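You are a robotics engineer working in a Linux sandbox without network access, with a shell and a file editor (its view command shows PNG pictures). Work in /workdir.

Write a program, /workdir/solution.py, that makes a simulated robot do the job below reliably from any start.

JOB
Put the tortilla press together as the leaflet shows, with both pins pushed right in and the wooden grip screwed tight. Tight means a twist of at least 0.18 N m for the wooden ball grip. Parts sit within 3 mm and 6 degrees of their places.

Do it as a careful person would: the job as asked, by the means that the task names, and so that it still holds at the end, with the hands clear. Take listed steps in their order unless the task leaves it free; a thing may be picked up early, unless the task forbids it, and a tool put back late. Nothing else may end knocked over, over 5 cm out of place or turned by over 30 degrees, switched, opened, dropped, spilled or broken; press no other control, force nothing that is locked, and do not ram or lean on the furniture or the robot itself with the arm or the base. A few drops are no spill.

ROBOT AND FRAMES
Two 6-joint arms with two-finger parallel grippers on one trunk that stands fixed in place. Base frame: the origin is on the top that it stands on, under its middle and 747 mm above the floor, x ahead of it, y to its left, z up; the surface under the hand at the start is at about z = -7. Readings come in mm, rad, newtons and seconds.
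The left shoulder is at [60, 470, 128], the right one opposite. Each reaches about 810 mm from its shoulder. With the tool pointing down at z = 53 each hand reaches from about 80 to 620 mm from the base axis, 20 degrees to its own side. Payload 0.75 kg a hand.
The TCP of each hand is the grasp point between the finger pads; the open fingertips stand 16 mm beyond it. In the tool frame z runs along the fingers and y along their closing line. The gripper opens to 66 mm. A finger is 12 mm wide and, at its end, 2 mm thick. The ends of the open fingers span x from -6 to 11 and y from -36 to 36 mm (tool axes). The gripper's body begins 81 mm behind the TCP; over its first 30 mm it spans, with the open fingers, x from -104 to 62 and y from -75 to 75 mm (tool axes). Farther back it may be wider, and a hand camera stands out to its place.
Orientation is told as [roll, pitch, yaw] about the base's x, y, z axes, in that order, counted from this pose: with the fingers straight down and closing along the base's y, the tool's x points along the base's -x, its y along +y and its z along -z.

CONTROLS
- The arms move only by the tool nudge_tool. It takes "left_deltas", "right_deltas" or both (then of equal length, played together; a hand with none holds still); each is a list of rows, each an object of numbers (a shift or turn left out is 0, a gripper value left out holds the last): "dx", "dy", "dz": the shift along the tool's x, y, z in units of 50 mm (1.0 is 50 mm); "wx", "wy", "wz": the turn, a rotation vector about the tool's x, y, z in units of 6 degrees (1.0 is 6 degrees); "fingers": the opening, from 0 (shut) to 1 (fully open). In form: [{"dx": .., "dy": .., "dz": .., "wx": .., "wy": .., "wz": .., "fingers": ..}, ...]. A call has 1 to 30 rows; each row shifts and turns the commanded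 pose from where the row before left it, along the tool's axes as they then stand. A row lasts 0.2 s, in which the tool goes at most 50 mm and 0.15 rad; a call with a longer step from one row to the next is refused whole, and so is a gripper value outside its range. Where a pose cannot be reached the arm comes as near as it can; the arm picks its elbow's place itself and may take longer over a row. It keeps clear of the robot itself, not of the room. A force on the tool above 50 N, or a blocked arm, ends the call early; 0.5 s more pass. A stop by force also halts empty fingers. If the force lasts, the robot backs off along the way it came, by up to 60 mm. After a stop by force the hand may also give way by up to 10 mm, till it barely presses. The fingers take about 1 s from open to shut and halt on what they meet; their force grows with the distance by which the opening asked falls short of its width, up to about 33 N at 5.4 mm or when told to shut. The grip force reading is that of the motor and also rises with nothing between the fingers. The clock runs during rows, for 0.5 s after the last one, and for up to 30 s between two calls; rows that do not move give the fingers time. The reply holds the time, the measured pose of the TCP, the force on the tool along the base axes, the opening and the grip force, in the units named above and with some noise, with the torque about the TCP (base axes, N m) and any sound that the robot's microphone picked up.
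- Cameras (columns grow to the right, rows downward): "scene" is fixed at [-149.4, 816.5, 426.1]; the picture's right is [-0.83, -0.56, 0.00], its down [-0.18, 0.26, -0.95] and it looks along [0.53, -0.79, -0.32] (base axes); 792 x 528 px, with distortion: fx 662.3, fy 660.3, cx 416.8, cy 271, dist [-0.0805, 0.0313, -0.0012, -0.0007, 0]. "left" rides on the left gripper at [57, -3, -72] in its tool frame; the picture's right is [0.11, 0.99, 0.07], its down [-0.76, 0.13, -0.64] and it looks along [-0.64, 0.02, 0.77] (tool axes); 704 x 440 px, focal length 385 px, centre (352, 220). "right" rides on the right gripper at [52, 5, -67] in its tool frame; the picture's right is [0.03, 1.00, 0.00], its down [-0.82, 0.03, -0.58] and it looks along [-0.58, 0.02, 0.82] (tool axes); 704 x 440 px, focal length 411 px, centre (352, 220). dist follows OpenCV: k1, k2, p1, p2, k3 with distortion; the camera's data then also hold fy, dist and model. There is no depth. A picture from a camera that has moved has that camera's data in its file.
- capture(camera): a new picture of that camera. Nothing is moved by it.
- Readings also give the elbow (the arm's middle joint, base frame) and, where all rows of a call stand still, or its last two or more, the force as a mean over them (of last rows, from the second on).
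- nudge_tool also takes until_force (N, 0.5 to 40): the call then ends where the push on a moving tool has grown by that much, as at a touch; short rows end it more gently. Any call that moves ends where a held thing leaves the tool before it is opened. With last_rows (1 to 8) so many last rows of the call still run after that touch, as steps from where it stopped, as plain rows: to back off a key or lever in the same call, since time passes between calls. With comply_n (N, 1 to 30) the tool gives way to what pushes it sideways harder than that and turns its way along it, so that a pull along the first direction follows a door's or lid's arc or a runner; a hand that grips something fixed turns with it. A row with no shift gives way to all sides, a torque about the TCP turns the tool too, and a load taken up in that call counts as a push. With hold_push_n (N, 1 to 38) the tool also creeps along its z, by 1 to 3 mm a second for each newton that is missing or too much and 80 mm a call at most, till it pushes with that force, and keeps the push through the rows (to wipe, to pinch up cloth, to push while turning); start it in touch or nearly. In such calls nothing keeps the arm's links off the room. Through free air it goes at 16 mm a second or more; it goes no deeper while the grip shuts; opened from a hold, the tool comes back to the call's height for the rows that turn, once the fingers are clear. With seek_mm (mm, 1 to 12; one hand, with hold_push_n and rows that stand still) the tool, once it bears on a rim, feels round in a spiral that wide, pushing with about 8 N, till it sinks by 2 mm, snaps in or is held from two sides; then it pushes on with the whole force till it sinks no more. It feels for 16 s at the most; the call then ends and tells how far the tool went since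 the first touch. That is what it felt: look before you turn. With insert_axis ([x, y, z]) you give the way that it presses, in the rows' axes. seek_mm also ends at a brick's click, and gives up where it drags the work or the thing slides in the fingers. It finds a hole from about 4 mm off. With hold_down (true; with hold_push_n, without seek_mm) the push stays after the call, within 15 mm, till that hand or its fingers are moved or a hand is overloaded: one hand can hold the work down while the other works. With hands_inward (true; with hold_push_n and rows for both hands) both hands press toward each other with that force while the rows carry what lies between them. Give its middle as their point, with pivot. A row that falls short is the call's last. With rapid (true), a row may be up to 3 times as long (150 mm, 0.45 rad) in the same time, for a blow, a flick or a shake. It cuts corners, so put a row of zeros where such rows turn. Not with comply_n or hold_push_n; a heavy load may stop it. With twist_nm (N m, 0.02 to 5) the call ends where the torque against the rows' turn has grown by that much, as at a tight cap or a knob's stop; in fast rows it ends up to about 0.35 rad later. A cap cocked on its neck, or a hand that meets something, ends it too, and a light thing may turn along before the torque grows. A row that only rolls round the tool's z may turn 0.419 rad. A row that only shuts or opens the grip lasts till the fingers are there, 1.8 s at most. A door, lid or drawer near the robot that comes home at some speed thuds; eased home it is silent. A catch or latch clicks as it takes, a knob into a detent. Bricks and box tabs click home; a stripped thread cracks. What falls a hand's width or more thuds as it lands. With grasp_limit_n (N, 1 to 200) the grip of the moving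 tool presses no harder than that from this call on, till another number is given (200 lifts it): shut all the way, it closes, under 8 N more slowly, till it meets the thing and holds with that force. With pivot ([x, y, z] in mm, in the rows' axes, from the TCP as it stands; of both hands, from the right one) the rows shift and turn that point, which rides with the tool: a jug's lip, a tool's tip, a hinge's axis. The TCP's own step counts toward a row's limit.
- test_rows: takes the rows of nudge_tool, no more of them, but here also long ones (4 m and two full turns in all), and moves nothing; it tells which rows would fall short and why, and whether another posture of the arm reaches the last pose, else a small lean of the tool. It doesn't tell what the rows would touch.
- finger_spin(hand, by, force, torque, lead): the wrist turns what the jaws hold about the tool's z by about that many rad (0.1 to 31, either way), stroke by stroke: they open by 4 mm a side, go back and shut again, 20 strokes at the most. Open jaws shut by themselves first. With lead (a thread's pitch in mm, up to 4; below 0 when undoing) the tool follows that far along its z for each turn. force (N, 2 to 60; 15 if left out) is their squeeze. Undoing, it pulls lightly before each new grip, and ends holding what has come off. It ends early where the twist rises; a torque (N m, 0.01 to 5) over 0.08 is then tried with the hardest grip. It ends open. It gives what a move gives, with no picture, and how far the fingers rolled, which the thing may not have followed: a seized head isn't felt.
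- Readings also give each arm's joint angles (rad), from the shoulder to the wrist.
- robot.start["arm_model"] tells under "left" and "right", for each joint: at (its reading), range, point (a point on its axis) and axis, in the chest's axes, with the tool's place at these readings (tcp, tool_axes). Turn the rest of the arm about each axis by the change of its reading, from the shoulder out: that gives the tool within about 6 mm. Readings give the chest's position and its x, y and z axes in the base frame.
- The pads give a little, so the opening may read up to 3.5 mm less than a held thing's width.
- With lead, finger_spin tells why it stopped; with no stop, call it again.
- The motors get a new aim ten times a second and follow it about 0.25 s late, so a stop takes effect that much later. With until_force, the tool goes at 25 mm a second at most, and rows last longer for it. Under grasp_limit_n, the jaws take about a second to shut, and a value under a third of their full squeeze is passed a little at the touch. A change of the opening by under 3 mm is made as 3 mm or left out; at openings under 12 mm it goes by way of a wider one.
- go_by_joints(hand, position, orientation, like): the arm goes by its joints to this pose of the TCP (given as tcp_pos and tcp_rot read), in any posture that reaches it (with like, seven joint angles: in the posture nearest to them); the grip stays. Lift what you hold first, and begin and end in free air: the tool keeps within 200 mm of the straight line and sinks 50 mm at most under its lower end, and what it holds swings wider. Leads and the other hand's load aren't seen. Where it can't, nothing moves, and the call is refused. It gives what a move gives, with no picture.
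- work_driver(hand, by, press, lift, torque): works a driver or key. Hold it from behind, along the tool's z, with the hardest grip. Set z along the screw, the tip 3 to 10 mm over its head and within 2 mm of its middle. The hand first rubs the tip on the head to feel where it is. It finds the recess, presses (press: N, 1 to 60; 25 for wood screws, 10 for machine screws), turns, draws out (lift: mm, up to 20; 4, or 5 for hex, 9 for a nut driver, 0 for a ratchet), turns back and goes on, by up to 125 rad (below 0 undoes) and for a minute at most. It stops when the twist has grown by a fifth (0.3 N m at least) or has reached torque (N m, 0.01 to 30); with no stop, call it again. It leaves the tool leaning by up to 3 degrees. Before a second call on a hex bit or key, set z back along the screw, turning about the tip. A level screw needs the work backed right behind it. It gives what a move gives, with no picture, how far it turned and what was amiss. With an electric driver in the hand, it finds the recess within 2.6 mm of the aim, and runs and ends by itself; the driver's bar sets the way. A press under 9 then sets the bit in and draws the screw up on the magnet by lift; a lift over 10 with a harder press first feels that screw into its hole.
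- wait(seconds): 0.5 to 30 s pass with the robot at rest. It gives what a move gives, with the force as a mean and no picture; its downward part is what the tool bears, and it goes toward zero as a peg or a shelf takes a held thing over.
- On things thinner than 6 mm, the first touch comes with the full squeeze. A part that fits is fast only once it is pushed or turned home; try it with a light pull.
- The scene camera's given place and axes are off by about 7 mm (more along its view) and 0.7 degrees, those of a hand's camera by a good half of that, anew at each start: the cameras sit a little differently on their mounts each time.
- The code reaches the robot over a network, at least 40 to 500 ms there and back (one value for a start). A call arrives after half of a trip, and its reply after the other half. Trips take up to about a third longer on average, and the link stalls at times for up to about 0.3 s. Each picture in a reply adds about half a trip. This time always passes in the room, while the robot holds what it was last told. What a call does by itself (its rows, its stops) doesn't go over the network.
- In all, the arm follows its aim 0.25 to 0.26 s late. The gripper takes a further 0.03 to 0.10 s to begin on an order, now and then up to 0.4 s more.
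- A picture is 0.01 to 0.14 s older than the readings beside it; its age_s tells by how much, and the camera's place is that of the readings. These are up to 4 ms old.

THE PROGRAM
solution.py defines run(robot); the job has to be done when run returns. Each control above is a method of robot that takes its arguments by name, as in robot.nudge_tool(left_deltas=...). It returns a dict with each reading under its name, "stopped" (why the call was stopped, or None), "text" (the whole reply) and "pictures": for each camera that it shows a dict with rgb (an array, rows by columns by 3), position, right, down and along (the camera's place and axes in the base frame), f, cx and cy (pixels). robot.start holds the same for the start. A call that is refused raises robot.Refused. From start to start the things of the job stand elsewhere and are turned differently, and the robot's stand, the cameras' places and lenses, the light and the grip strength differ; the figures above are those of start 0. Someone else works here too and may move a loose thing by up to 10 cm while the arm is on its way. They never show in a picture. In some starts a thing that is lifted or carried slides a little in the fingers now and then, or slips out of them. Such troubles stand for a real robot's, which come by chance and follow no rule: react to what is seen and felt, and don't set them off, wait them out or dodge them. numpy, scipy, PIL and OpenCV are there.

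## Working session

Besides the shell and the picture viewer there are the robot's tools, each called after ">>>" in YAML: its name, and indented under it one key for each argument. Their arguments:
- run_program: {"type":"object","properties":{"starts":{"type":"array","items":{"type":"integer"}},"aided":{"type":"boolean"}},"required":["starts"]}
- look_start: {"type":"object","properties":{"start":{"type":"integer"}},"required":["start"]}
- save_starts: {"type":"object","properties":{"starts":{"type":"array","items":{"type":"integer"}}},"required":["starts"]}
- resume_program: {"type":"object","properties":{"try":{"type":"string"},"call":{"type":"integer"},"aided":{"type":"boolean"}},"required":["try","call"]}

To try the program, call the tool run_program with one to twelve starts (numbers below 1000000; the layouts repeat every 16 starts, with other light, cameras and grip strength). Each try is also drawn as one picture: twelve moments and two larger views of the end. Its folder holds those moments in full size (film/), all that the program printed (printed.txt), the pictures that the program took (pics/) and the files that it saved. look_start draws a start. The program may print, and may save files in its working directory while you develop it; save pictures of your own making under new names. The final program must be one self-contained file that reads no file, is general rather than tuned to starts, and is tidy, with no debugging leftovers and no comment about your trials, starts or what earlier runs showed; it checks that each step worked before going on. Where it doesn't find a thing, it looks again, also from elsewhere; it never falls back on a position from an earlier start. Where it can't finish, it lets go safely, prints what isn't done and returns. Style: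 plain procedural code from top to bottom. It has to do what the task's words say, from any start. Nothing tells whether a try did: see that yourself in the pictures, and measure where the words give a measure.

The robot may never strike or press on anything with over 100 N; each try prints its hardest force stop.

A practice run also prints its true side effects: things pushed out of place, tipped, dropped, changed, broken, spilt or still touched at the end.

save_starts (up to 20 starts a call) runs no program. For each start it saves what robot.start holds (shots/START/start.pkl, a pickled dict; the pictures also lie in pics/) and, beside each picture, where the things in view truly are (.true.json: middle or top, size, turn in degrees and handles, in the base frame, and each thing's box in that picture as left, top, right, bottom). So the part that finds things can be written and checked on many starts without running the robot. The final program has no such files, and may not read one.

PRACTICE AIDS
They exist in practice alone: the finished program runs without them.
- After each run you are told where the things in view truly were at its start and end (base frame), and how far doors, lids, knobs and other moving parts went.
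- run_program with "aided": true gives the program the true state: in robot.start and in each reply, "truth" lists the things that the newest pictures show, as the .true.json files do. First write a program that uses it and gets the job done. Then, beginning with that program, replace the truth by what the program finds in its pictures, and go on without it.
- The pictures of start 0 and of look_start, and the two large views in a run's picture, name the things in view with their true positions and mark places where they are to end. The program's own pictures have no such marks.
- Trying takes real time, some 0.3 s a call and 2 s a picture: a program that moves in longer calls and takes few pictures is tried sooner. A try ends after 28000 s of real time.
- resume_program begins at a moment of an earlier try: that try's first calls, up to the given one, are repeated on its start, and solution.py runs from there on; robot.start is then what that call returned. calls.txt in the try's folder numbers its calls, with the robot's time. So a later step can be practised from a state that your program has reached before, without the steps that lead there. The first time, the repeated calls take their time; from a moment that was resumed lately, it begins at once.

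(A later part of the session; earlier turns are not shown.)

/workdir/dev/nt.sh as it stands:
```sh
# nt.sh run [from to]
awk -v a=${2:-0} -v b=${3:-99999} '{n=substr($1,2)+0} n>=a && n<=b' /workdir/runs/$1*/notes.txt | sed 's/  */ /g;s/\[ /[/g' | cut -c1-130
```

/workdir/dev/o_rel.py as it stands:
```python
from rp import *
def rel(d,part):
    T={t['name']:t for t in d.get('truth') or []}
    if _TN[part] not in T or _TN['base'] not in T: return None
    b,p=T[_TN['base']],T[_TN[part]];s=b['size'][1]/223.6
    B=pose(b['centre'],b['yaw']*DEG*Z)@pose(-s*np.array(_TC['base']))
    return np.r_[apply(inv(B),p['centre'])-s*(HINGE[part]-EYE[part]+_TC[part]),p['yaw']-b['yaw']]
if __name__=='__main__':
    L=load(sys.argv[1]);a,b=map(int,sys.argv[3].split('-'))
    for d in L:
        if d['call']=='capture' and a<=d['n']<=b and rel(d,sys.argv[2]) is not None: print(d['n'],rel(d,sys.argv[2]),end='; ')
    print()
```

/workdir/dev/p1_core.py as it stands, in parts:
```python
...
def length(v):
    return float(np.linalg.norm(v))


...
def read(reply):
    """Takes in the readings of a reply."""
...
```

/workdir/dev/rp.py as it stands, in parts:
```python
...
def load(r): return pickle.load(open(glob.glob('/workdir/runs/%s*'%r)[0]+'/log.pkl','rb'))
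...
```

>>> run_program:
  starts: [50,57,62,64,65,66,67,68,69,70,71,72]
  aided: true

```text
start 50: the program ran to its end; ended at 710 s after 442 calls; force stops 0; side effects: none; picture: runs/040_start50/film.png
truly, at the start (base frame, mm): tortilla press base middle [255.0, 41.0, 40.0], turned -100.0 degrees; press top plate middle [318.0, 270.0, 21.0], turned 157.0 degrees; hinge pin middle [173.0, -305.0, 17.0], turned 46.0 degrees; press lever middle [256.0, -132.0, 26.0], turned -62.0 degrees; hinge pin middle [313.0, -302.0, 17.0], turned -2.0 degrees; wooden ball grip middle [414.0, 377.0, 26.0], turned -169.0 degrees; green drying board middle [264.0, 45.0, 11.0], turned -101.0 degrees; tortilla press leaflet middle [525.0, -15.0, 131.0], turned -102.0 degrees
truly, at the end (base frame, mm): tortilla press base middle [219.0, 63.0, 40.0], turned -107.0 degrees; press top plate middle [233.0, 60.0, 41.0], turned -108.0 degrees; press lever middle [225.0, 62.0, 66.0], turned -107.0 degrees; hinge pin middle [311.0, 23.0, 37.0], turned -107.0 degrees; wooden ball grip middle [321.0, 33.0, 86.0], turned 146.0 degrees; green drying board middle [261.0, 47.0, 11.0], turned -101.0 degrees
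Setback: the first pin is no longer where it was.
The tortilla press is put together.

start 57: the program ran to its end; ended at 849 s after 543 calls; force stops 1, the hardest at 53 N; side effects: none; picture: runs/040_start57/film.png
truly, at the start (base frame, mm): tortilla press base middle [274.0, -59.0, 40.0], turned -93.0 degrees; press top plate middle [243.0, 132.0, 21.0], turned -118.0 degrees; hinge pin middle [341.0, -282.0, 18.0], turned -8.0 degrees; press lever middle [319.0, -216.0, 28.0], turned 103.0 degrees; hinge pin middle [391.0, -363.0, 18.0], turned 20.0 degrees; wooden ball grip middle [147.0, 276.0, 27.0], turned 23.0 degrees
truly, at the end (base frame, mm): tortilla press base middle [204.0, 17.0, 40.0], turned -111.0 degrees; press top plate middle [217.0, 11.0, 41.0], turned -111.0 degrees; hinge pin middle [291.0, -28.0, 38.0], turned -111.0 degrees; press lever middle [210.0, 16.0, 66.0], turned -111.0 degrees; hinge pin middle [110.0, 42.0, 62.0], turned -111.0 degrees; wooden ball grip middle [302.0, -19.0, 86.0], turned -125.0 degrees; green drying board middle [277.0, -57.0, 12.0], turned -77.0 degrees
The tortilla press is put together.

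start 62: the program ran to its end; ended at 885 s after 586 calls; force stops 0; side effects: none; picture: runs/040_start62/film.png
truly, at the start (base frame, mm): tortilla press base middle [316.0, -7.0, 34.0], turned -104.0 degrees; press top plate middle [406.0, 203.0, 14.0], turned 43.0 degrees; hinge pin middle [298.0, -248.0, 10.0], turned 18.0 degrees; press lever middle [348.0, -127.0, 21.0], turned -97.0 degrees; hinge pin middle [372.0, -312.0, 10.0], turned 133.0 degrees; wooden ball grip middle [461.0, 506.0, 10.0], turned -125.0 degrees; green drying board middle [335.0, 38.0, 4.0], turned -95.0 degrees; tortilla press leaflet middle [605.0, 39.0, 124.0], turned -97.0 degrees
truly, at the end (base frame, mm): tortilla press base middle [321.0, -24.0, 34.0], turned -111.0 degrees; press top plate middle [335.0, -28.0, 35.0], turned -111.0 degrees; press lever middle [327.0, -26.0, 61.0], turned -111.0 degrees; hinge pin middle [413.0, -71.0, 31.0], turned -111.0 degrees; wooden ball grip middle [424.0, -63.0, 82.0], turned -150.0 degrees; green drying board middle [355.0, 20.0, 4.0], turned -97.0 degrees
Setback: the fingers have missed the plate.
The tortilla press is put together.

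start 64: the program ran to its end; ended at 915 s after 593 calls; force stops 0; side effects: none; picture: runs/040_start64/film.png
truly, at the start (base frame, mm): tortilla press base middle [298.0, -46.0, 34.0], turned -80.0 degrees; press top plate middle [251.0, 152.0, 15.0], turned 121.0 degrees; hinge pin middle [330.0, -316.0, 17.0], turned -80.0 degrees; press lever middle [335.0, -199.0, 22.0], turned 102.0 degrees; hinge pin middle [422.0, -388.0, 11.0], turned -157.0 degrees; wooden ball grip middle [351.0, 332.0, 20.0], turned -158.0 degrees; window sash middle [690.0, 624.0, 568.0], turned to 0.0 degrees (shut 0.0, open 80.0); green drying board middle [313.0, -43.0, 5.0], turned -80.0 degrees
truly, at the end (base frame, mm): tortilla press base middle [266.0, 33.0, 34.0], turned -102.0 degrees; press top plate middle [280.0, 31.0, 34.0], turned -102.0 degrees; hinge pin middle [169.0, 43.0, 56.0], turned -101.0 degrees; press lever middle [272.0, 33.0, 59.0], turned -101.0 degrees; hinge pin middle [359.0, 3.0, 31.0], turned -102.0 degrees; wooden ball grip middle [368.0, 14.0, 79.0], turned -59.0 degrees; green drying board middle [299.0, -21.0, 5.0], turned -80.0 degrees
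truly, parts that move: window sash turns from 0 (shut) to 80 (open) degrees: 0 at the start, 0 to 0 on the way, 0 at the end
Setback: the first pin isn't right in.
Setback: the first pin isn't right in.
The tortilla press is put together.

start 65: the program ran to its end; ended at 1161 s after 658 calls; force stops 0; side effects: none; picture: runs/040_start65/film.png
truly, at the start (base frame, mm): tortilla press base middle [342.0, 61.0, 35.0], turned -89.0 degrees; press top plate middle [329.0, 295.0, 16.0], turned -134.0 degrees; hinge pin middle [370.0, -180.0, 12.0], turned -102.0 degrees; press lever middle [360.0, -86.0, 22.0], turned -88.0 degrees; hinge pin middle [476.0, -208.0, 12.0], turned -14.0 degrees; wooden ball grip middle [470.0, 315.0, 21.0], turned 127.0 degrees; green drying board middle [352.0, 77.0, 6.0], turned -88.0 degrees; tortilla press leaflet middle [622.0, 91.0, 126.0], turned -88.0 degrees
truly, at the end (base frame, mm): tortilla press base middle [331.0, 71.0, 35.0], turned -96.0 degrees; press top plate middle [344.0, 70.0, 35.0], turned -96.0 degrees; hinge pin middle [232.0, 71.0, 57.0], turned -97.0 degrees; press lever middle [336.0, 70.0, 60.0], turned -96.0 degrees; hinge pin middle [426.0, 50.0, 32.0], turned -96.0 degrees; wooden ball grip middle [434.0, 59.0, 80.0], turned -25.0 degrees; green drying board middle [380.0, 67.0, 6.0], turned -86.0 degrees; tortilla press leaflet middle [624.0, 91.0, 126.0], turned -88.0 degrees
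The tortilla press is put together.

start 66: the program ran to its end; ended at 882 s after 543 calls; force stops 0; side effects: none; picture: runs/040_start66/film.png
truly, at the start (base frame, mm): tortilla press base middle [255.0, 41.0, 40.0], turned -100.0 degrees; press top plate middle [318.0, 270.0, 21.0], turned 157.0 degrees; hinge pin middle [173.0, -305.0, 17.0], turned 46.0 degrees; press lever middle [256.0, -132.0, 26.0], turned -62.0 degrees; hinge pin middle [313.0, -302.0, 17.0], turned -2.0 degrees; wooden ball grip middle [414.0, 377.0, 26.0], turned -169.0 degrees; tortilla press leaflet middle [525.0, -15.0, 131.0], turned -102.0 degrees
truly, at the end (base frame, mm): tortilla press base middle [255.0, 72.0, 40.0], turned -109.0 degrees; press top plate middle [268.0, 67.0, 41.0], turned -110.0 degrees; hinge pin middle [158.0, 95.0, 63.0], turned -110.0 degrees; press lever middle [260.0, 71.0, 66.0], turned -109.0 degrees; hinge pin middle [344.0, 29.0, 37.0], turned -110.0 degrees; wooden ball grip middle [355.0, 38.0, 86.0], turned 147.0 degrees; green drying board middle [266.0, 69.0, 11.0], turned -103.0 degrees
Setback: the fingers have missed the plate.
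Setback: the fingers have missed the plate.
The tortilla press is put together.

start 67: the program ran to its end; ended at 811 s after 445 calls; force stops 0; side effects: none; picture: runs/040_start67/film.png
truly, at the start (base frame, mm): tortilla press base middle [298.0, 19.0, 40.0], turned -122.0 degrees; press top plate middle [347.0, 230.0, 20.0], turned -166.0 degrees; hinge pin middle [232.0, -181.0, 16.0], turned 133.0 degrees; press lever middle [280.0, -108.0, 25.0], turned -123.0 degrees; hinge pin middle [337.0, -256.0, 17.0], turned -48.0 degrees; wooden ball grip middle [472.0, 235.0, 26.0], turned 23.0 degrees; green drying board middle [305.0, 46.0, 10.0], turned -103.0 degrees; tortilla press leaflet middle [579.0, -2.0, 130.0], turned -106.0 degrees
truly, at the end (base frame, mm): tortilla press base middle [276.0, 45.0, 40.0], turned -101.0 degrees; press top plate middle [291.0, 42.0, 41.0], turned -100.0 degrees; hinge pin middle [376.0, 15.0, 38.0], turned -101.0 degrees; press lever middle [282.0, 44.0, 68.0], turned -101.0 degrees; hinge pin middle [173.0, 53.0, 64.0], turned -101.0 degrees; wooden ball grip middle [385.0, 23.0, 89.0], turned 165.0 degrees; green drying board middle [305.0, 47.0, 10.0], turned -103.0 degrees
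The tortilla press is put together.

start 68: the program ran to its end; ended at 712 s after 480 calls; force stops 0; side effects: none; picture: runs/040_start68/film.png
truly, at the start (base frame, mm): tortilla press base middle [314.0, 49.0, 42.0], turned -98.0 degrees; press top plate middle [385.0, 271.0, 22.0], turned -33.0 degrees; hinge pin middle [311.0, -320.0, 18.0], turned 162.0 degrees; press lever middle [328.0, -120.0, 28.0], turned 93.0 degrees; hinge pin middle [344.0, -265.0, 18.0], turned -148.0 degrees; wooden ball grip middle [425.0, 436.0, 27.0], turned -163.0 degrees; green drying board middle [320.0, 64.0, 11.0], turned -90.0 degrees; tortilla press leaflet middle [593.0, 85.0, 131.0], turned -89.0 degrees
truly, at the end (base frame, mm): tortilla press base middle [279.0, 49.0, 42.0], turned -97.0 degrees; press top plate middle [294.0, 47.0, 43.0], turned -97.0 degrees; press lever middle [285.0, 48.0, 70.0], turned -98.0 degrees; hinge pin middle [382.0, 25.0, 39.0], turned -96.0 degrees; wooden ball grip middle [390.0, 34.0, 91.0], turned -134.0 degrees; green drying board middle [321.0, 65.0, 11.0], turned -89.0 degrees; tortilla press leaflet middle [593.0, 85.0, 131.0], turned -89.0 degrees
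The tortilla press is put together.

start 69: the program ran to its end; ended at 727 s after 447 calls; force stops 0; side effects: none; picture: runs/040_start69/film.png
truly, at the start (base frame, mm): tortilla press base middle [249.0, -53.0, 37.0], turned -72.0 degrees; press top plate middle [214.0, 124.0, 19.0], turned -81.0 degrees; hinge pin middle [279.0, -337.0, 15.0], turned 2.0 degrees; press lever middle [308.0, -218.0, 25.0], turned 109.0 degrees; hinge pin middle [413.0, -384.0, 15.0], turned 49.0 degrees; wooden ball grip middle [205.0, 316.0, 24.0], turned 22.0 degrees; window sash middle [610.0, 599.0, 572.0], turned to 0.0 degrees (shut 0.0, open 80.0); green drying board middle [255.0, -48.0, 9.0], turned -76.0 degrees
truly, at the end (base frame, mm): tortilla press base middle [198.0, 8.0, 37.0], turned -108.0 degrees; press top plate middle [211.0, 4.0, 38.0], turned -108.0 degrees; hinge pin middle [104.0, 29.0, 59.0], turned -108.0 degrees; press lever middle [204.0, 8.0, 63.0], turned -108.0 degrees; hinge pin middle [286.0, -32.0, 34.0], turned -109.0 degrees; wooden ball grip middle [296.0, -22.0, 82.0], turned -57.0 degrees; green drying board middle [255.0, -47.0, 9.0], turned -76.0 degrees
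truly, parts that move: window sash turns from 0 (shut) to 80 (open) degrees: 0 at the start, 0 to 0 on the way, 0 at the end
The tortilla press is put together.

start 70: the program ran to its end; ended at 1050 s after 623 calls; force stops 0; side effects: none; picture: runs/040_start70/film.png
truly, at the start (base frame, mm): tortilla press base middle [321.0, 101.0, 37.0], turned -77.0 degrees; press top plate middle [384.0, 275.0, 18.0], turned -81.0 degrees; hinge pin middle [311.0, -198.0, 25.0], turned 22.0 degrees; press lever middle [369.0, -94.0, 25.0], turned -100.0 degrees; hinge pin middle [432.0, -197.0, 14.0], turned -114.0 degrees; wooden ball grip middle [319.0, 429.0, 23.0], turned -123.0 degrees; green drying board middle [333.0, 81.0, 8.0], turned -89.0 degrees; tortilla press leaflet middle [600.0, 113.0, 128.0], turned -90.0 degrees
truly, at the end (base frame, mm): tortilla press base middle [321.0, 69.0, 37.0], turned -90.0 degrees; press top plate middle [335.0, 69.0, 38.0], turned -91.0 degrees; hinge pin middle [221.0, 59.0, 61.0], turned -89.0 degrees; press lever middle [327.0, 70.0, 64.0], turned -90.0 degrees; wooden ball grip middle [429.0, 71.0, 84.0], turned 27.0 degrees; green drying board middle [333.0, 79.0, 8.0], turned -90.0 degrees; tortilla press leaflet middle [600.0, 113.0, 128.0], turned -90.0 degrees
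Setback: the lever doesn't lie in its place.
The tortilla press is put together.

start 71: the program ran to its end; ended at 689 s after 455 calls; force stops 0; side effects: none; picture: runs/040_start71/film.png
truly, at the start (base frame, mm): tortilla press base middle [314.0, -23.0, 38.0], turned -80.0 degrees; press top plate middle [271.0, 190.0, 17.0], turned -125.0 degrees; hinge pin middle [389.0, -361.0, 13.0], turned 44.0 degrees; press lever middle [407.0, -179.0, 24.0], turned 119.0 degrees; hinge pin middle [467.0, -354.0, 13.0], turned 98.0 degrees; wooden ball grip middle [267.0, 433.0, 13.0], turned 175.0 degrees; green drying board middle [319.0, -28.0, 6.0], turned -77.0 degrees
truly, at the end (base frame, mm): tortilla press base middle [286.0, 23.0, 38.0], turned -115.0 degrees; press top plate middle [300.0, 18.0, 39.0], turned -115.0 degrees; hinge pin middle [185.0, 57.0, 62.0], turned -115.0 degrees; press lever middle [291.0, 21.0, 66.0], turned -115.0 degrees; hinge pin middle [377.0, -32.0, 35.0], turned -115.0 degrees; wooden ball grip middle [388.0, -24.0, 87.0], turned -110.0 degrees; green drying board middle [315.0, -22.0, 6.0], turned -77.0 degrees
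The tortilla press is put together.

start 72: the program ran to its end; ended at 773 s after 521 calls; force stops 0; side effects: none; picture: runs/040_start72/film.png
truly, at the start (base frame, mm): tortilla press base middle [327.0, 37.0, 34.0], turned -104.0 degrees; press top plate middle [355.0, 254.0, 15.0], turned 113.0 degrees; hinge pin middle [262.0, -189.0, 12.0], turned 39.0 degrees; press lever middle [339.0, -143.0, 22.0], turned -96.0 degrees; hinge pin middle [386.0, -318.0, 12.0], turned -153.0 degrees; wooden ball grip middle [410.0, 366.0, 21.0], turned -96.0 degrees; green drying board middle [333.0, 22.0, 6.0], turned -92.0 degrees; tortilla press leaflet middle [602.0, 110.0, 126.0], turned -91.0 degrees
truly, at the end (base frame, mm): tortilla press base middle [283.0, 41.0, 34.0], turned -98.0 degrees; press top plate middle [296.0, 39.0, 35.0], turned -98.0 degrees; press lever middle [288.0, 40.0, 59.0], turned -98.0 degrees; hinge pin middle [376.0, 17.0, 31.0], turned -98.0 degrees; wooden ball grip middle [384.0, 27.0, 79.0], turned 56.0 degrees; green drying board middle [333.0, 22.0, 6.0], turned -93.0 degrees; tortilla press leaflet middle [602.0, 110.0, 126.0], turned -91.0 degrees
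Setback: the first pin isn't right in.
The tortilla press is put together.
```

```bash
cd /workdir/dev; sort -n /tmp/mem.txt | tail -1; pkill -f "seq 1 2400"; cat o_board.py; python3 o_board.py 040; for s in 62 66; do grep -B3 -m2 setback ../runs/040_start$s/notes.txt | sed 's/  */ /g' | cut -c1-120; done
```

```text
2594
from rp import *
import os
for run in sorted(glob.glob('/workdir/runs/%s*'%sys.argv[1])):
    run=os.path.basename(run); L=load(run); last={}; out=[]; big=[]
    for d in L[1:]:
        for t in d.get('truth') or []:
            if t['name'] in ('green drying board','tortilla press leaflet'):
                c=np.array(t['centre'])
                if t['name'] in last and length(c-last[t['name']][0])>2.5: out.append('%s %d-%d %s'%(t['name'][-5:],last[t['name']][1],d['n'],(c-last[t['name']][0])[:2]))
                if t['name'] not in last or length(c-last[t['name']][0])>2.5: last[t['name']]=[c,d['n']]
                if d['call']=='capture': last[t['name']][1]=d['n']
        if d['call']=='nudge_tool':
            for h in HANDS:
                if h+'_deltas' in d['kw'] and length(d[h+'_ft_force'])>33: big.append('%d%s%d'%(d['n'],h[0],length(d[h+'_ft_force'])))
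    print(run,out,' '.join(big))
040_start50 ['board 84-100 [-3.  1.]'] 
040_start57 ['board 126-142 [-2.  2.]', 'board 201-203 [2. 2.]'] 209l35 368l46
040_start62 ['board 374-389 [ 3. -6.]', 'board 389-390 [ 17. -12.]'] 
040_start64 ['board 82-93 [-2.  3.]', 'board 93-94 [-10.   6.]', 'board 94-95 [-3.  2.]', 'board 329-344 [-1.  6.]', 'board 344-349 [0. 3.]', 'board 555-556 [2. 2.]'] 
040_start65 ['board 204-214 [ -3. -21.]', 'board 214-217 [-1. -3.]', 'board 407-423 [27. 12.]', 'board 423-424 [5. 2.]'] 
040_start66 ['board 152-164 [-3.  4.]', 'board 164-166 [-7.  3.]', 'board 218-219 [-2.  2.]', 'board 358-359 [2. 2.]', 'board 364-365 [1. 3.]', 'board 366-367 [2. 5.]', 'board 368-369 [2. 4.]', 'board 370-371 [2. 2.]', 'board 372-378 [ 5. -1.]'] 228l47 379l44
040_start67 [] 
040_start68 ['board 84-100 [-3.  2.]', 'board 180-181 [4. 0.]'] 158l33 159l42
040_start69 [] 230r34
040_start70 [] 165l35 438l36 439l40
040_start71 ['board 94-106 [-2.  3.]', 'board 106-109 [-2.  2.]'] 
040_start72 [] 
[23] == base known t=49
[27] located plate True [1.6 1.4 0.8] [0. 0. 1.] [0.37, 0.41]
[39] closed on plate 5.00 [1.2 0. 1.5]
[40] == setback t=77
[23] == base known t=51
[27] located plate True [ 0.5 -3.3 -0.1] [-0. -0. 1.] [0.49, 0.62]
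[38] closed on plate 6.30 [ 0.5 -0.2 2.3]
[39] == setback t=84
--
[49] == base known t=102
[61] located plate True [1. 0.4 1.1] [-0. -0. 1.] [0.5, 0.6]
[73] closed on plate 6.30 [ 0.7 -0.8 1.6]
[74] == setback t=148
```

```bash
cd /workdir/dev; sh nt.sh 040_start62 370 402; sh nt.sh 040_start64 78 106; sh nt.sh 040_start65 200 230;  sh nt.sh 040_start65 400 440; sh nt.sh 040_start66 148 178; cat o_drag.py | head -30; cat calls.py | head -20
```

```text
[371] located grip True [4.1 2.1 -6.6] [0.1 -0. -1. ] [0.43, 0.39]
[371] slide [298.4 15.4 -99.6] 47 ('right', 66, 8, array([308.4, -14.6]), -110) 4
[382] closed on lever 0.90 [0.1 0.5 0.3]
[399] located base True [1.3 0.8 0. ] [-0. -0. 1.] [0.27, 0.33]
[80] located lever True [-3. 1.5 0.2] [-0. -0. 1.] [0.5, 0.56, 0.42, 0.45]
[80] slide [286.2 -45.4 -79.9] 147 ('right', -93, 8, array([246.2, 14.6]), -110) 10
[89] closed on base 1.60 [0.2 0.4 0.9]
[105] located base True [0.9 -1.6 -0.1] [0. 0. 1.] [0.49, 0.46]
[201] located lever True [-0.5 1.1 -0. ] [0. -0. 1.] [0.54, 0.54, 0.32, 0.38]
[201] slide [313.7 97.7 -110.8] 88 ('left', -95, 8, array([303.7, 37.7]), -76) 26
[212] closed on base 1.10 [-1. -0.2 0.5]
[228] located base True [0.6 -0.3 -0.3] [0. -0. 1.] [0.33, 0.29]
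[404] located second pin True [-2.8 -0.1 2.9] [0. -0. 1.] [0.36, 0.29]
[404] slide [297.2 35.3 -79.8] 53 ('left', -95, 8, array([317.2, 65.3]), -95) 2
[417] closed on base 1.10 [-0. 0.7 0.3]
[433] located base True [-1.4 -2.4 -0.4] [0. -0. 1.] [0.28, 0.29]
[438] located base True [0.2 -0.5 -0.4] [0. -0. 1.] [0.43, 0.35]
[438] lies plate True [-0.3 -0.1 0.5] [0.2 -0.2 0. ]
[438] lies lever True [0.6 0.7 -0.2] [-0.1 -2. -1.1]
[438] slid [327.7 71.8 -95.7]
[149] located lever True [8.7 2.6 -0.1] [0. 0. 1.] [0.5, 0.55, 0.35, 0.44]
[149] slide [257.2 41.6 -100.3] 49 ('left', -96, 6, array([241.9, 56.2]), -108) 0
[161] closed on base 1.80 [0.6 -0.2 -0.4]
[175] located base True [0.6 -0.5 -0.1] [-0. 0. 1.] [0.34, 0.27]
from rp import *
from o_rel import rel
import re
for r in sorted(glob.glob('/workdir/runs/0[3-9]*')):
    r=r.split('/')[-1]
    if not r.startswith(tuple(sys.argv[1:])): continue
    N=open('/workdir/runs/%s/notes.txt'%r).read().split('\n');L=None
    for i,l in enumerate(N):
        m=re.match(r'\[(\d+)\] hold down \[ *\S+ +(\S+)',l)
        if m and float(m[2])>0:
            L=L or load(r);n=int(m[1]);s=''
            for d in L:
                if d['call']=='capture' and d['n']==n:
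                    W.update(_cp.deepcopy(d['state']));s+=str(rel(d,'plate')[:2])
                elif d['n']>n and d['call']=='capture': s+=' -> '+str(rel(d,'plate')[:2]);break
                elif d['n']>n and d['call']=='nudge_tool':
                    read(d);p=apply(inv(where('base'))@where('left'),FINGERTIP)
                    if p[2]<45: s+=' %s%s'%(p,(force('left')@where('base')[:3,:3]).round())
            print(r,n,re.sub(r'\[ ','[',re.sub(' +',' ',s)))
from rp import *
L=load(sys.argv[1]);a,b=map(int,sys.argv[2].split('-'))
for d in L:
    if a<=d['n']<=b and d['call'] not in('mark','start'):
        if d['call']=='capture': print(d['n'],'pic',d['kw']['camera'],[(f['name'],round(f['q'],2)) for f in d['fits']]);continue
        h=d['kw'].get('hand') or ('left' if 'left_deltas' in d['kw'] else 'right');R=d['kw'].get(h+'_deltas',[])
        print(d['n'],h[0],len(R),'f' if any('fingers' in r for r in R) else '',np.array(d[h+'_tcp_pos']),np.array(d[h+'_ft_force']),d[h+'_opening'],d['stopped'] or '')
```

```bash
cd /workdir/dev; cat > o_sl.py <<'E'
# every slide: base shift, board shift, vertical force and height of the hand
from rp import *
import re
for run in sorted(sum([glob.glob('/workdir/runs/%s*'%a) for a in sys.argv[1:]],[])):
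    if not os.path.exists(run+'/log.pkl'): continue
    L=pickle.load(open(run+'/log.pkl','rb')); T=open(run+'/notes.txt').read()
    for a,h,y,c,nm,b in re.findall(r"\[(\d+)\] slide [^\n]*\('(\w+)', (-?\d+),.*?\[(\d+)\] closed on (\w+).*?\[(\d+)\] slid",T,re.S):
        a,b,c=int(a),int(b),int(c)
        def tr(k,n): 
            v=[t['centre'] for d in L[1:] if d['n']<=n for t in d.get('truth') or [] if k in t['name']]; return np.array(v[-1][:2])
        ds=[]
        for d in L:
            if d['call']=='nudge_tool' and d['n']>=c-1:
                if d['n']>c and any('fingers' in r for r in d['kw'][h+'_deltas']): break
                ds.append(d)
        print(run[-2:],c,h[0],nm[0],y,'base %2d board %2d'%(length(tr('base',b)-tr('base',a)),length(tr('board',b)-tr('board',a))),'fz',' '.join('%d'%d[h+'_ft_force'][2] for d in ds),'| z',' '.join('%.0f'%(d[h+'_tcp_pos'][2]-ds[0][h+'_tcp_pos'][2]) for d in ds[2:]))
E
python3 o_sl.py 040 039
```

```text
48 85 r b -94 base 68 board  2 fz 0 0 2 -1 -5 -5 -7 -8 -9 -11 -10 -6 | z -0 -1 -1 -1 -1 -1 -0 -0 -0 -1
48 341 l l 67 base 19 board  5 fz 0 0 0 0 -1 -1 -1 0 -1 -1 -3 | z 1 1 1 1 2 2 2 2 2
49 136 l b -94 base 51 board  2 fz 0 0 -2 -5 -8 -9 -10 -10 -11 -12 -11 -8 | z 0 0 0 0 0 0 1 3 4 4
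49 288 l b -95 base 62 board  5 fz 0 0 4 -2 -2 -3 -5 -8 -10 -9 -7 -8 | z 1 1 1 2 2 2 2 3 2 3
49 371 l b -95 base 51 board 13 fz 0 3 1 -4 -7 -7 -8 -9 -10 -11 0 | z -1 -1 -1 -1 -2 -1 -1 -1 -2
53 105 l b -89 base 87 board  2 fz 0 0 -2 -6 -10 -10 -10 -10 -10 -11 -9 -7 | z -0 -1 -0 -0 2 3 8 4 4 2
55 96 l b -102 base 50 board  2 fz -2 0 0 -3 -5 -6 -7 -8 -8 -9 -15 0 | z -1 -2 -2 -2 -1 -1 0 1 1 1
55 363 r l 72 base  6 board  0 fz -1 5 -1 -2 -4 -2 -4 -3 -2 -4 -1 | z -1 -0 0 3 4 5 5 6 3
56 93 l b -92 base 47 board  3 fz -1 0 0 -3 -4 -7 -6 -7 -8 -10 -13 -7 | z -0 -0 -0 0 0 0 0 2 3 3
56 193 l b -92 base 22 board  1 fz 0 0 0 0 -4 0 -2 -4 -5 -8 -6 | z -0 -0 -0 -0 -0 -0 0 1 1
58 91 l b 100 base 60 board  2 fz 2 2 1 0 0 -1 0 2 0 -1 -2 0 | z -1 -0 -1 -1 -1 -1 -2 -2 -2 -2
58 230 l b -99 base 25 board  0 fz 0 1 -1 -1 -4 -5 -4 -5 -9 -11 -10 -5 | z -2 -2 -2 -2 -2 -1 -1 -1 -1 -1
58 389 l l 65 base 26 board  1 fz 0 0 0 -2 -1 -1 -1 -1 0 0 -2 -1 | z 1 2 3 3 3 2 2 2 2 2
59 94 l b -97 base 128 board  9 fz 0 4 -4 -10 -13 -16 -10 -12 0 0 | z -6 -12 -11 -10 18 2 12 12
59 126 r b 100 base 67 board  5 fz 0 0 -3 -5 -5 -6 -6 -8 -3 -4 | z -1 -2 -2 -1 -0 0 0 0
59 225 l b -101 base 30 board  0 fz 0 0 -4 -3 -3 -6 -7 -7 -7 -12 -4 | z 1 0 1 1 1 1 2 2 2
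60 88 r b -98 base 82 board  2 fz 0 2 -4 0 -1 -1 -3 -6 -2 0 | z -1 -3 -4 -4 -4 -3 -3 -3
60 119 l b 103 base 34 board  0 fz 0 0 1 0 0 0 0 -1 -2 -2 -3 0 | z -0 -1 -1 -1 -1 -1 -1 -1 -1 -1
63 46 r b -91 base 19 board  0 fz 0 0 -4 -2 -4 -6 -7 -6 -7 -7 -11 -3 | z 0 0 1 1 2 2 2 3 4 3
63 136 l b -87 base 65 board  1 fz -1 0 -1 -6 -8 -11 -10 -13 -13 -11 0 | z -0 -0 0 0 1 2 6 4 1
63 335 l l 65 base  7 board  0 fz 0 0 0 -1 -2 -3 -3 -3 -2 2 -2 | z 1 1 2 3 5 5 6 5 6
50 92 l b -96 base 41 board  3 fz 0 0 -4 -6 -8 -9 -10 -10 -11 -11 -7 -5 | z 0 1 0 1 2 2 3 4 4 4
57 46 l b -94 base 24 board  0 fz -2 0 0 -1 -4 -3 -4 -3 -5 -6 -6 2 | z -0 -0 -0 0 0 0 1 1 1 1
57 134 l b -94 base 89 board  2 fz -1 0 -2 -4 -6 -6 -7 -9 -9 -9 1 0 | z -1 -2 -1 0 1 2 2 3 3 3
57 257 l b -94 base 17 board  1 fz 0 1 -5 -3 -3 -5 -5 -7 | z 0 0 0 0 0 1
62 126 l b -99 base 43 board  1 fz 0 0 -1 -6 -6 -7 -8 -10 -10 -12 -15 -3 | z -1 -1 -2 -2 -2 -1 -2 -1 -1 -1
62 230 l b -99 base 25 board  1 fz 0 0 1 1 -1 -1 -3 -4 -7 -11 -9 -6 | z 0 0 0 0 0 1 0 1 1 0
62 382 r l 66 base 42 board 28 fz 1 2 0 -1 -2 -3 -2 0 1 0 0 -2 | z 0 1 2 3 4 5 4 4 4 5
64 89 r b -93 base 66 board 19 fz 0 0 -1 0 0 -4 -4 -5 -8 -10 -8 -3 | z 0 0 -0 -0 -0 -0 -0 0 0 0
64 341 l l 67 base 14 board  7 fz -1 0 1 0 0 0 -1 0 0 -2 | z 2 2 1 1 2 2 2 5
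65 90 l b -95 base 43 board  1 fz 0 0 -3 -6 -8 -11 -12 -11 -12 -14 -13 -9 | z 0 1 0 1 1 1 2 2 2 2
65 212 l b -95 base 69 board 25 fz 0 1 6 1 -2 -1 -7 -6 -8 -10 -8 -9 | z -0 1 1 1 2 2 3 3 3 3
65 243 r b -95 base  1 board  0 fz 0 1 0 -11 -5 -10 -10 -12 -5 | z -1 -0 -0 -0 -0 -0 -0
65 272 l b -95 base  1 board  0 fz 0 1 -1 -2 -5 -7 -7 -5 -5 | z 0 0 0 0 0 0 0
65 300 r b -95 base  7 board  1 fz 0 0 0 0 7 0 0 2 | z 0 -0 -0 -0 -0 -0
65 327 l b -95 base  1 board  1 fz -1 1 0 -3 -5 -2 -4 -2 | z 0 0 0 0 0 0
65 417 l b -95 base 46 board 34 fz 1 2 -1 -4 -5 -5 -9 -9 -10 -11 -14 -5 | z -1 -1 -1 -0 -0 -0 -0 0 0 -0
66 161 l b -96 base 22 board 15 fz 0 0 0 -3 -5 -8 -7 -9 -7 1 | z 0 0 0 0 1 0 0 0
67 136 l b -101 base 27 board  0 fz 0 0 -1 -4 -7 -8 -11 -12 -14 -13 -13 -8 | z -1 -0 -0 -0 0 0 1 1 1 1
67 278 l l 72 base 17 board  0 fz 0 0 0 -1 -3 -3 0 0 0 0 -2 0 | z -0 2 5 6 6 6 5 4 4 4
68 92 l b -102 base 37 board  3 fz 0 1 0 -3 -6 -10 -8 -9 -11 -13 -13 -5 | z -1 -1 -1 -1 -1 -0 -0 -0 -0 -1
68 210 l b -102 base 32 board  1 fz 0 1 0 1 -2 -3 -7 -7 -12 -12 -13 -6 | z -0 -0 -0 0 0 0 0 1 0 0
69 89 l b -89 base 78 board  1 fz 0 0 -2 -6 -8 -10 -11 -12 -13 -12 -8 -7 | z -1 -1 -0 0 1 3 5 4 4 3
70 95 l b 98 base 68 board  2 fz 0 0 0 -2 -3 -3 -7 -8 -8 -10 -6 -3 | z -0 -1 -1 -1 -0 -0 -0 0 0 0
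70 218 l b -98 base  5 board  0 fz 1 3 0 1 0 1 0 -1 -4 | z 1 1 1 1 1 1 1
70 315 l b -98 base 73 board  0 fz 0 1 0 1 -3 -4 -6 -8 -9 -10 -8 -5 | z 0 -0 0 -0 0 -0 0 1 1 0
70 493 l l 66 base 66 board  0 fz 1 0 0 -1 -1 -2 0 -1 0 -1 0 0 | z 0 -0 -1 -0 1 -0 -1 -2 -2 -1
71 103 l b -103 base 52 board  7 fz 0 2 0 -3 -5 -7 -7 -10 -9 -10 -12 -6 | z -0 -1 -1 -1 -1 -1 -0 -0 -0 -0
72 87 l b -92 base 47 board  0 fz 0 0 -2 -4 -7 -5 -7 -8 -6 -8 -7 -4 | z -0 -0 -0 -0 1 1 3 4 2 2
72 240 l b -93 base 22 board  0 fz 0 1 -2 -5 -3 -3 -7 -6 -7 -8 -8 -4 | z -0 -0 -0 -0 0 0 2 3 2 2
```

View /workdir/runs/040_start65/film.png

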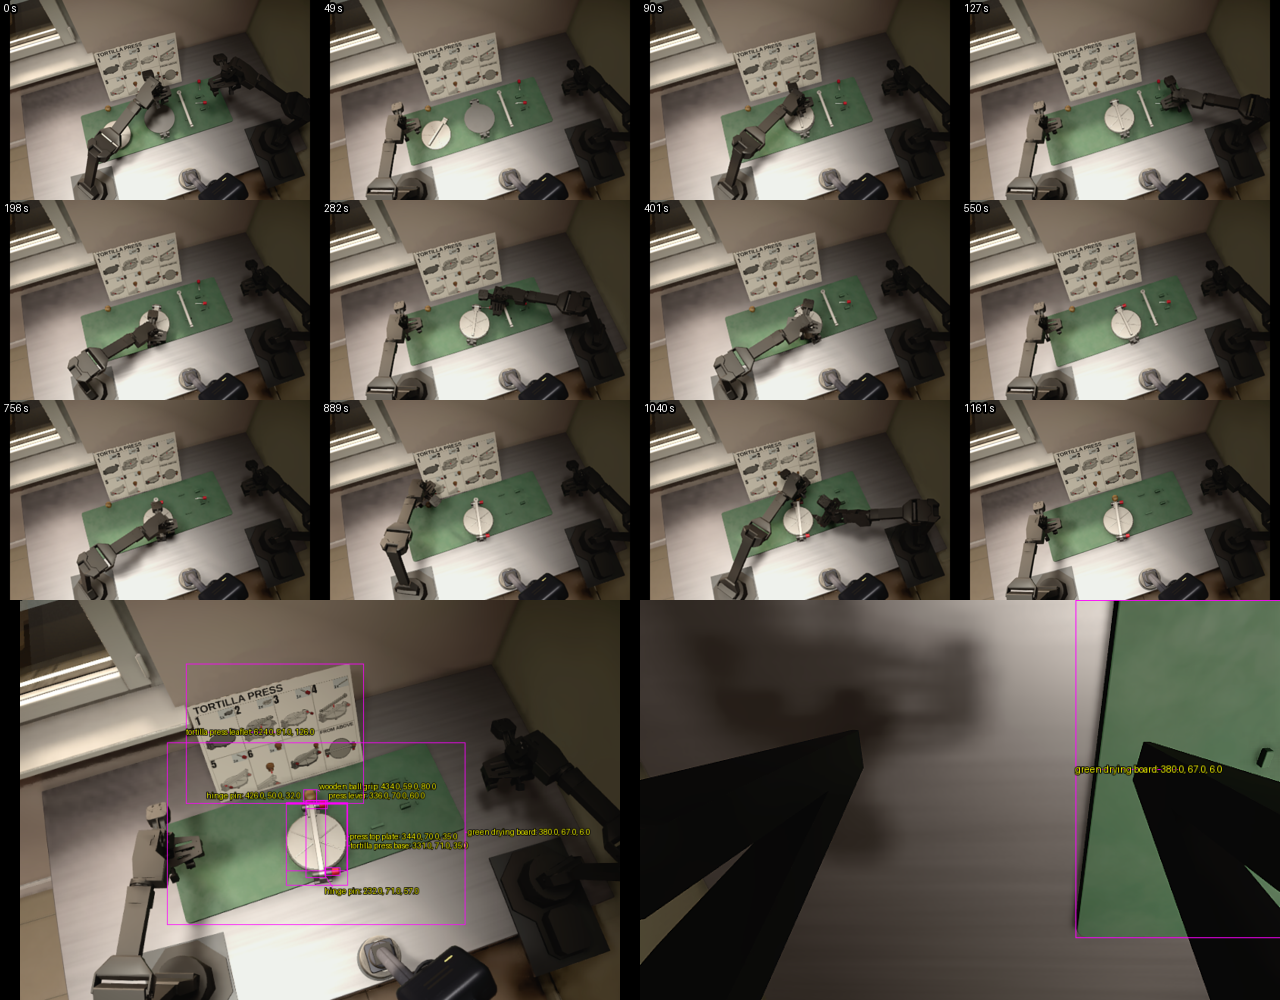

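```bash
cd /workdir/dev; sh nt.sh 040_start65 | grep -E "slid|==" | head -24; sh nt.sh 040_start66 352 400 | cut -c1-70; sh nt.sh 040_start64 | grep -E "checked|push" | cut -c1-60 | awk '/checked/{print p; print; p=""; next}{p=$0}' | grep .; sh nt.sh 040_start72 | grep -E "checked"; sh nt.sh 040_start70 | grep -B4 setback;  sh nt.sh 040_start57 352 392 | cut -c1-90
```

```text
[23] == base known t=57
[39] == plate held t=84
[62] == plate t=115
[79] slide [337.4 62.6 -88.6] 164 ('left', -95, 8, array([307.4, 92.6]), -114) 27
[111] slid [312.5 96.4 -112.2]
[129] == first pin held t=255
[193] == first pin t=330
[201] slide [313.7 97.7 -110.8] 88 ('left', -95, 8, array([303.7, 37.7]), -76) 26
[233] slid [296.5 30.5 -76.8]
[233] slide [296.5 30.5 -76.8] 26 ('right', -95, 5, array([302.8, 30.5]), -77) 20
[261] slid [296.6 30.6 -76.2]
[261] slide [296.6 30.6 -76.2] 27 ('left', -95, 5, array([302.9, 30.6]), -76) 21
[290] slid [297.8 29.4 -75.6]
[290] slide [297.8 29.4 -75.6] 25 ('right', -95, 4, array([302.6, 34.6]), -81) 16
[317] slid [297. 36.8 -80.9]
[317] slide [297. 36.8 -80.9] 20 ('left', -95, 4, array([302. , 36.8]), -81) 18
[344] slid [295.6 35.2 -79.9]
[364] == lever held t=653
[388] == lever t=683
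[404] slide [297.2 35.3 -79.8] 53 ('left', -95, 8, array([317.2, 65.3]), -95) 2
[438] slid [327.7 71.8 -95.7]
[456] == second pin held t=807
[500] == second pin t=858
[520] == grip held t=901
[354] entered [3.8 0.1 -0.5]
[356] push [-41.3 0.2 -0.7] 11 [244. 57.7 -108. ]
[358] push [-38.2 0.2 -0.1] 11 [243.8 57.7 -108. ]
[360] push [-34. 0.1 -0. ] 6 [244. 58.3 -108. ]
[362] push [-30.9 0.1 -0.1] 10 [244. 58.8 -108.1]
[364] push [-28. 0. -0.1] 11 [243.8 58.6 -108.1]
[366] push [-26.2 0. -0.1] 11 [244.9 60.9 -108.2]
[368] push [-25.2 0.1 -0.1] 12 [247.2 65.8 -108.4]
[370] push [-25. 0.1 -0.1] 12 [249.2 69.8 -108.5]
[372] push [-24.9 -0.1 -0.1] 13 [250.6 72.1 -108.7]
[372] hold down [-45.5 -38.4 30.3] 14
[379] held [-44.8 -32.1 32.6] [-5. 12.2 42.5]
[382] push [-22.2 0. -0.1] 13 [255.6 71.4 -109.2]
[384] push [-16.9 -0.1 -0.2] 14 [255.6 71.3 -109.2]
[386] push [-11.1 -0.1 -0.1] 14 [255.5 71.1 -109.2]
[388] push [-4.3 -0. 0.2] 15 [255.7 71.3 -109.4]
[390] push [-0.3 -0.1 -0.1] 22 [255.9 71.4 -109.4]
[392] push [-0.5 -0.1 -0.2] 27 [255.9 71.6 -109.5]
[165] push [-1.3 -0.2 -0.1] 12 [251.7 12.4 -108.6]
[171] checked first pin [-2.1 0.7 0. ]
[173] checked first pin [-2.2 0.7 -0.1]
[203] push [-0.3 0. -0.2] 13 [252.2 13. -107.9]
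[209] checked first pin [-0.4 0.1 0.3]
[312] push [-0.4 0. -0.1] 12 [251.3 14.7 -108.7]
[318] checked second pin [-0.5 0.2 0.1]
[525] checked first pin [-2.2 0.4 -0.1]
[527] checked first pin [-2.5 0.4 -0.1]
[557] push [-0.5 0. -0. ] 12 [254.4 31.3 -101.9]
[564] checked first pin [-0.5 0.1 0.1]
[590] checked first pin [-0.5 0. 0.2]
[592] checked second pin [-0.4 -0. 0.1]
[186] checked first pin [-1.8 0.6 0.3]
[188] checked first pin [-2.1 0.4 0.7]
[220] checked first pin [-0.8 0.3 0.3]
[408] checked second pin [-0.3 -0.1 -0. ]
[518] checked first pin [-1.4 -0. 0.4]
[520] checked second pin [-0.4 0. -0. ]
[256] == lever held t=422
[261] not seen 261 base 0.00
[271] between [-1.6 -4.5 6.7]
[283] lies lever True [-2.6 4.6 4.6] [-0.5 -0.5 -0.8]
[283] == setback t=455
[353] push [-38.2 0.1 -0.2] 0 [206.5 9.6 -106.8]
[355] push [-37.8 0.2 -0.2] 9 [206.7 9.9 -106.8]
[357] push [-36.6 0.3 -0.2] 6 [206.2 11.3 -107.9]
[359] push [-36.4 0.4 -0.2] -1 [206.1 12.5 -108.8]
[361] push [-36.1 0.4 -0.2] -2 [206.2 13.2 -109.5]
[361] hold down [-51.4 13.8 29.7] 6
[368] held [-49.8 18.5 31.2] [-2.8 15.7 43.8]
[371] push [-34.7 0.3 -0.2] -1 [206. 13.5 -109.7]
[373] push [-31.7 0.2 -0.2] 0 [205.8 13.8 -109.5]
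[375] push [-28.6 0.3 -0.2] 1 [205.8 13.6 -109.8]
[377] push [-25. 0.4 -0.2] -1 [205.8 13.7 -109.7]
[379] push [-19.2 0.3 -0.3] 12 [205.8 13.5 -109.6]
[381] push [-12.9 0.1 -0.2] 8 [205.5 13. -109.6]
[383] push [-9.4 0.1 -0.1] 13 [205.8 14. -110.1]
[385] push [-4.3 0. -0.1] 14 [205.6 14.1 -110.2]
[387] push [-0.3 -0. -0.2] 16 [205.8 14.1 -110.4]
[388] ! stopped in row 2 (left hand): the force on the tool passed its limit at 53 N (the 
[389] push [-0.3 0.1 -0.2] -1 [205.4 14.5 -111.1]
```

```bash
cd /workdir/dev; grep -h "closed on plate" ../runs/0{35,39,40}*/notes.txt | awk '{n=substr($1,2)+0} n<125' | sed 's/closed on plate//;s/  */ /g;s/\[ /[/g' | paste - - - -; python3 calls.py 040_start66 28-39; python3 rp.py 1.6 040_start66:27,29,63 040_start62:29 040_start67:29,40-42
```

```text
[37] 0.60 [0.1 -0.4 0.2]	[39] 0.40 [0.1 1.5 1.6]	[40] 0.50 [-0.1 1.2 1.4]	[37] 0.40 [0.2 -0.2 1.2]
[38] 0.60 [0.6 -0.8 2. ]	[36] 0.20 [-1. 0. 0.9]	[71] 0.20 [-0.2 0.2 1.3]	[39] 0.20 [0.9 1. 1.7]
[36] 0.70 [-0.5 0. 0.8]	[38] 0.40 [0.2 -1.2 1.7]	[37] 0.50 [0.5 -0.4 0.9]	[37] 0.40 [-0.4 -0.8 1.3]
[39] 0.60 [-1.3 1.3 2. ]	[83] 0.50 [-0.1 -0.9 1.5]	[39] 0.40 [0.7 -2.2 1.9]	[83] 0.50 [0.6 0.2 0.3]
[39] 5.00 [1.2 0. 1.5]	[74] 0.40 [0.3 0.2 1.4]	[39] 0.50 [-0.3 -2.8 1.6]	[37] 0.60 [-0.9 -0.2 1.1]
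[38] 6.30 [0.5 -0.2 2.3]	[73] 6.30 [0.7 -0.8 1.6]	[104] 0.80 [-0.4 0.7 1.1]	[37] 0.60 [0.4 -0.2 1. ]
[38] 0.60 [-0.7 -0.8 1.2]	[39] 0.40 [0.7 1. 1.4]	[39] 0.40 [-0.2 0.8 1.6]	[37] 0.50 [0.8 -0.7 0.9]
[37] 0.40 [-0.7 -0.8 1.3]			
28 l 20  [321.1 275.1  80. ] [-3.5  1.4 -0.2] 66.0 
29 pic left [('plate', 0.5)]
30 l 2 f [320.8 274.5  80.4] [-4.2  2.2 -0.9] 26.0 
31 l 5  [320.8 276.5  54.6] [ 0.  -0.2  1.9] 26.0 
32 l 2  [320.3 276.8  50.3] [-2.2  1.8  1.4] 26.0 
33 l 3  [319.3 277.1  45.4] [-3.9  3.3  0.7] 26.0 
34 l 3  [319.7 276.8  41.7] [-1.1  1.5  0.2] 26.0 
35 l 3  [319.6 277.   37.6] [-5.5  3.3  6. ] 25.5 
36 l 2  [319.8 276.8  37.6] [-6.6  5.3  9.5] 25.2 
37 l 2  [320.6 276.3  37.2] [-7.8  6.7 16.7] 24.7 
38 l 2 f [323.5 275.2  37.2] [-4.9  3.8 14.4] 17.7 
39 l 2 f [323.8 274.6  37.4] [-2.2  2.8 11.5] 25.7 
```

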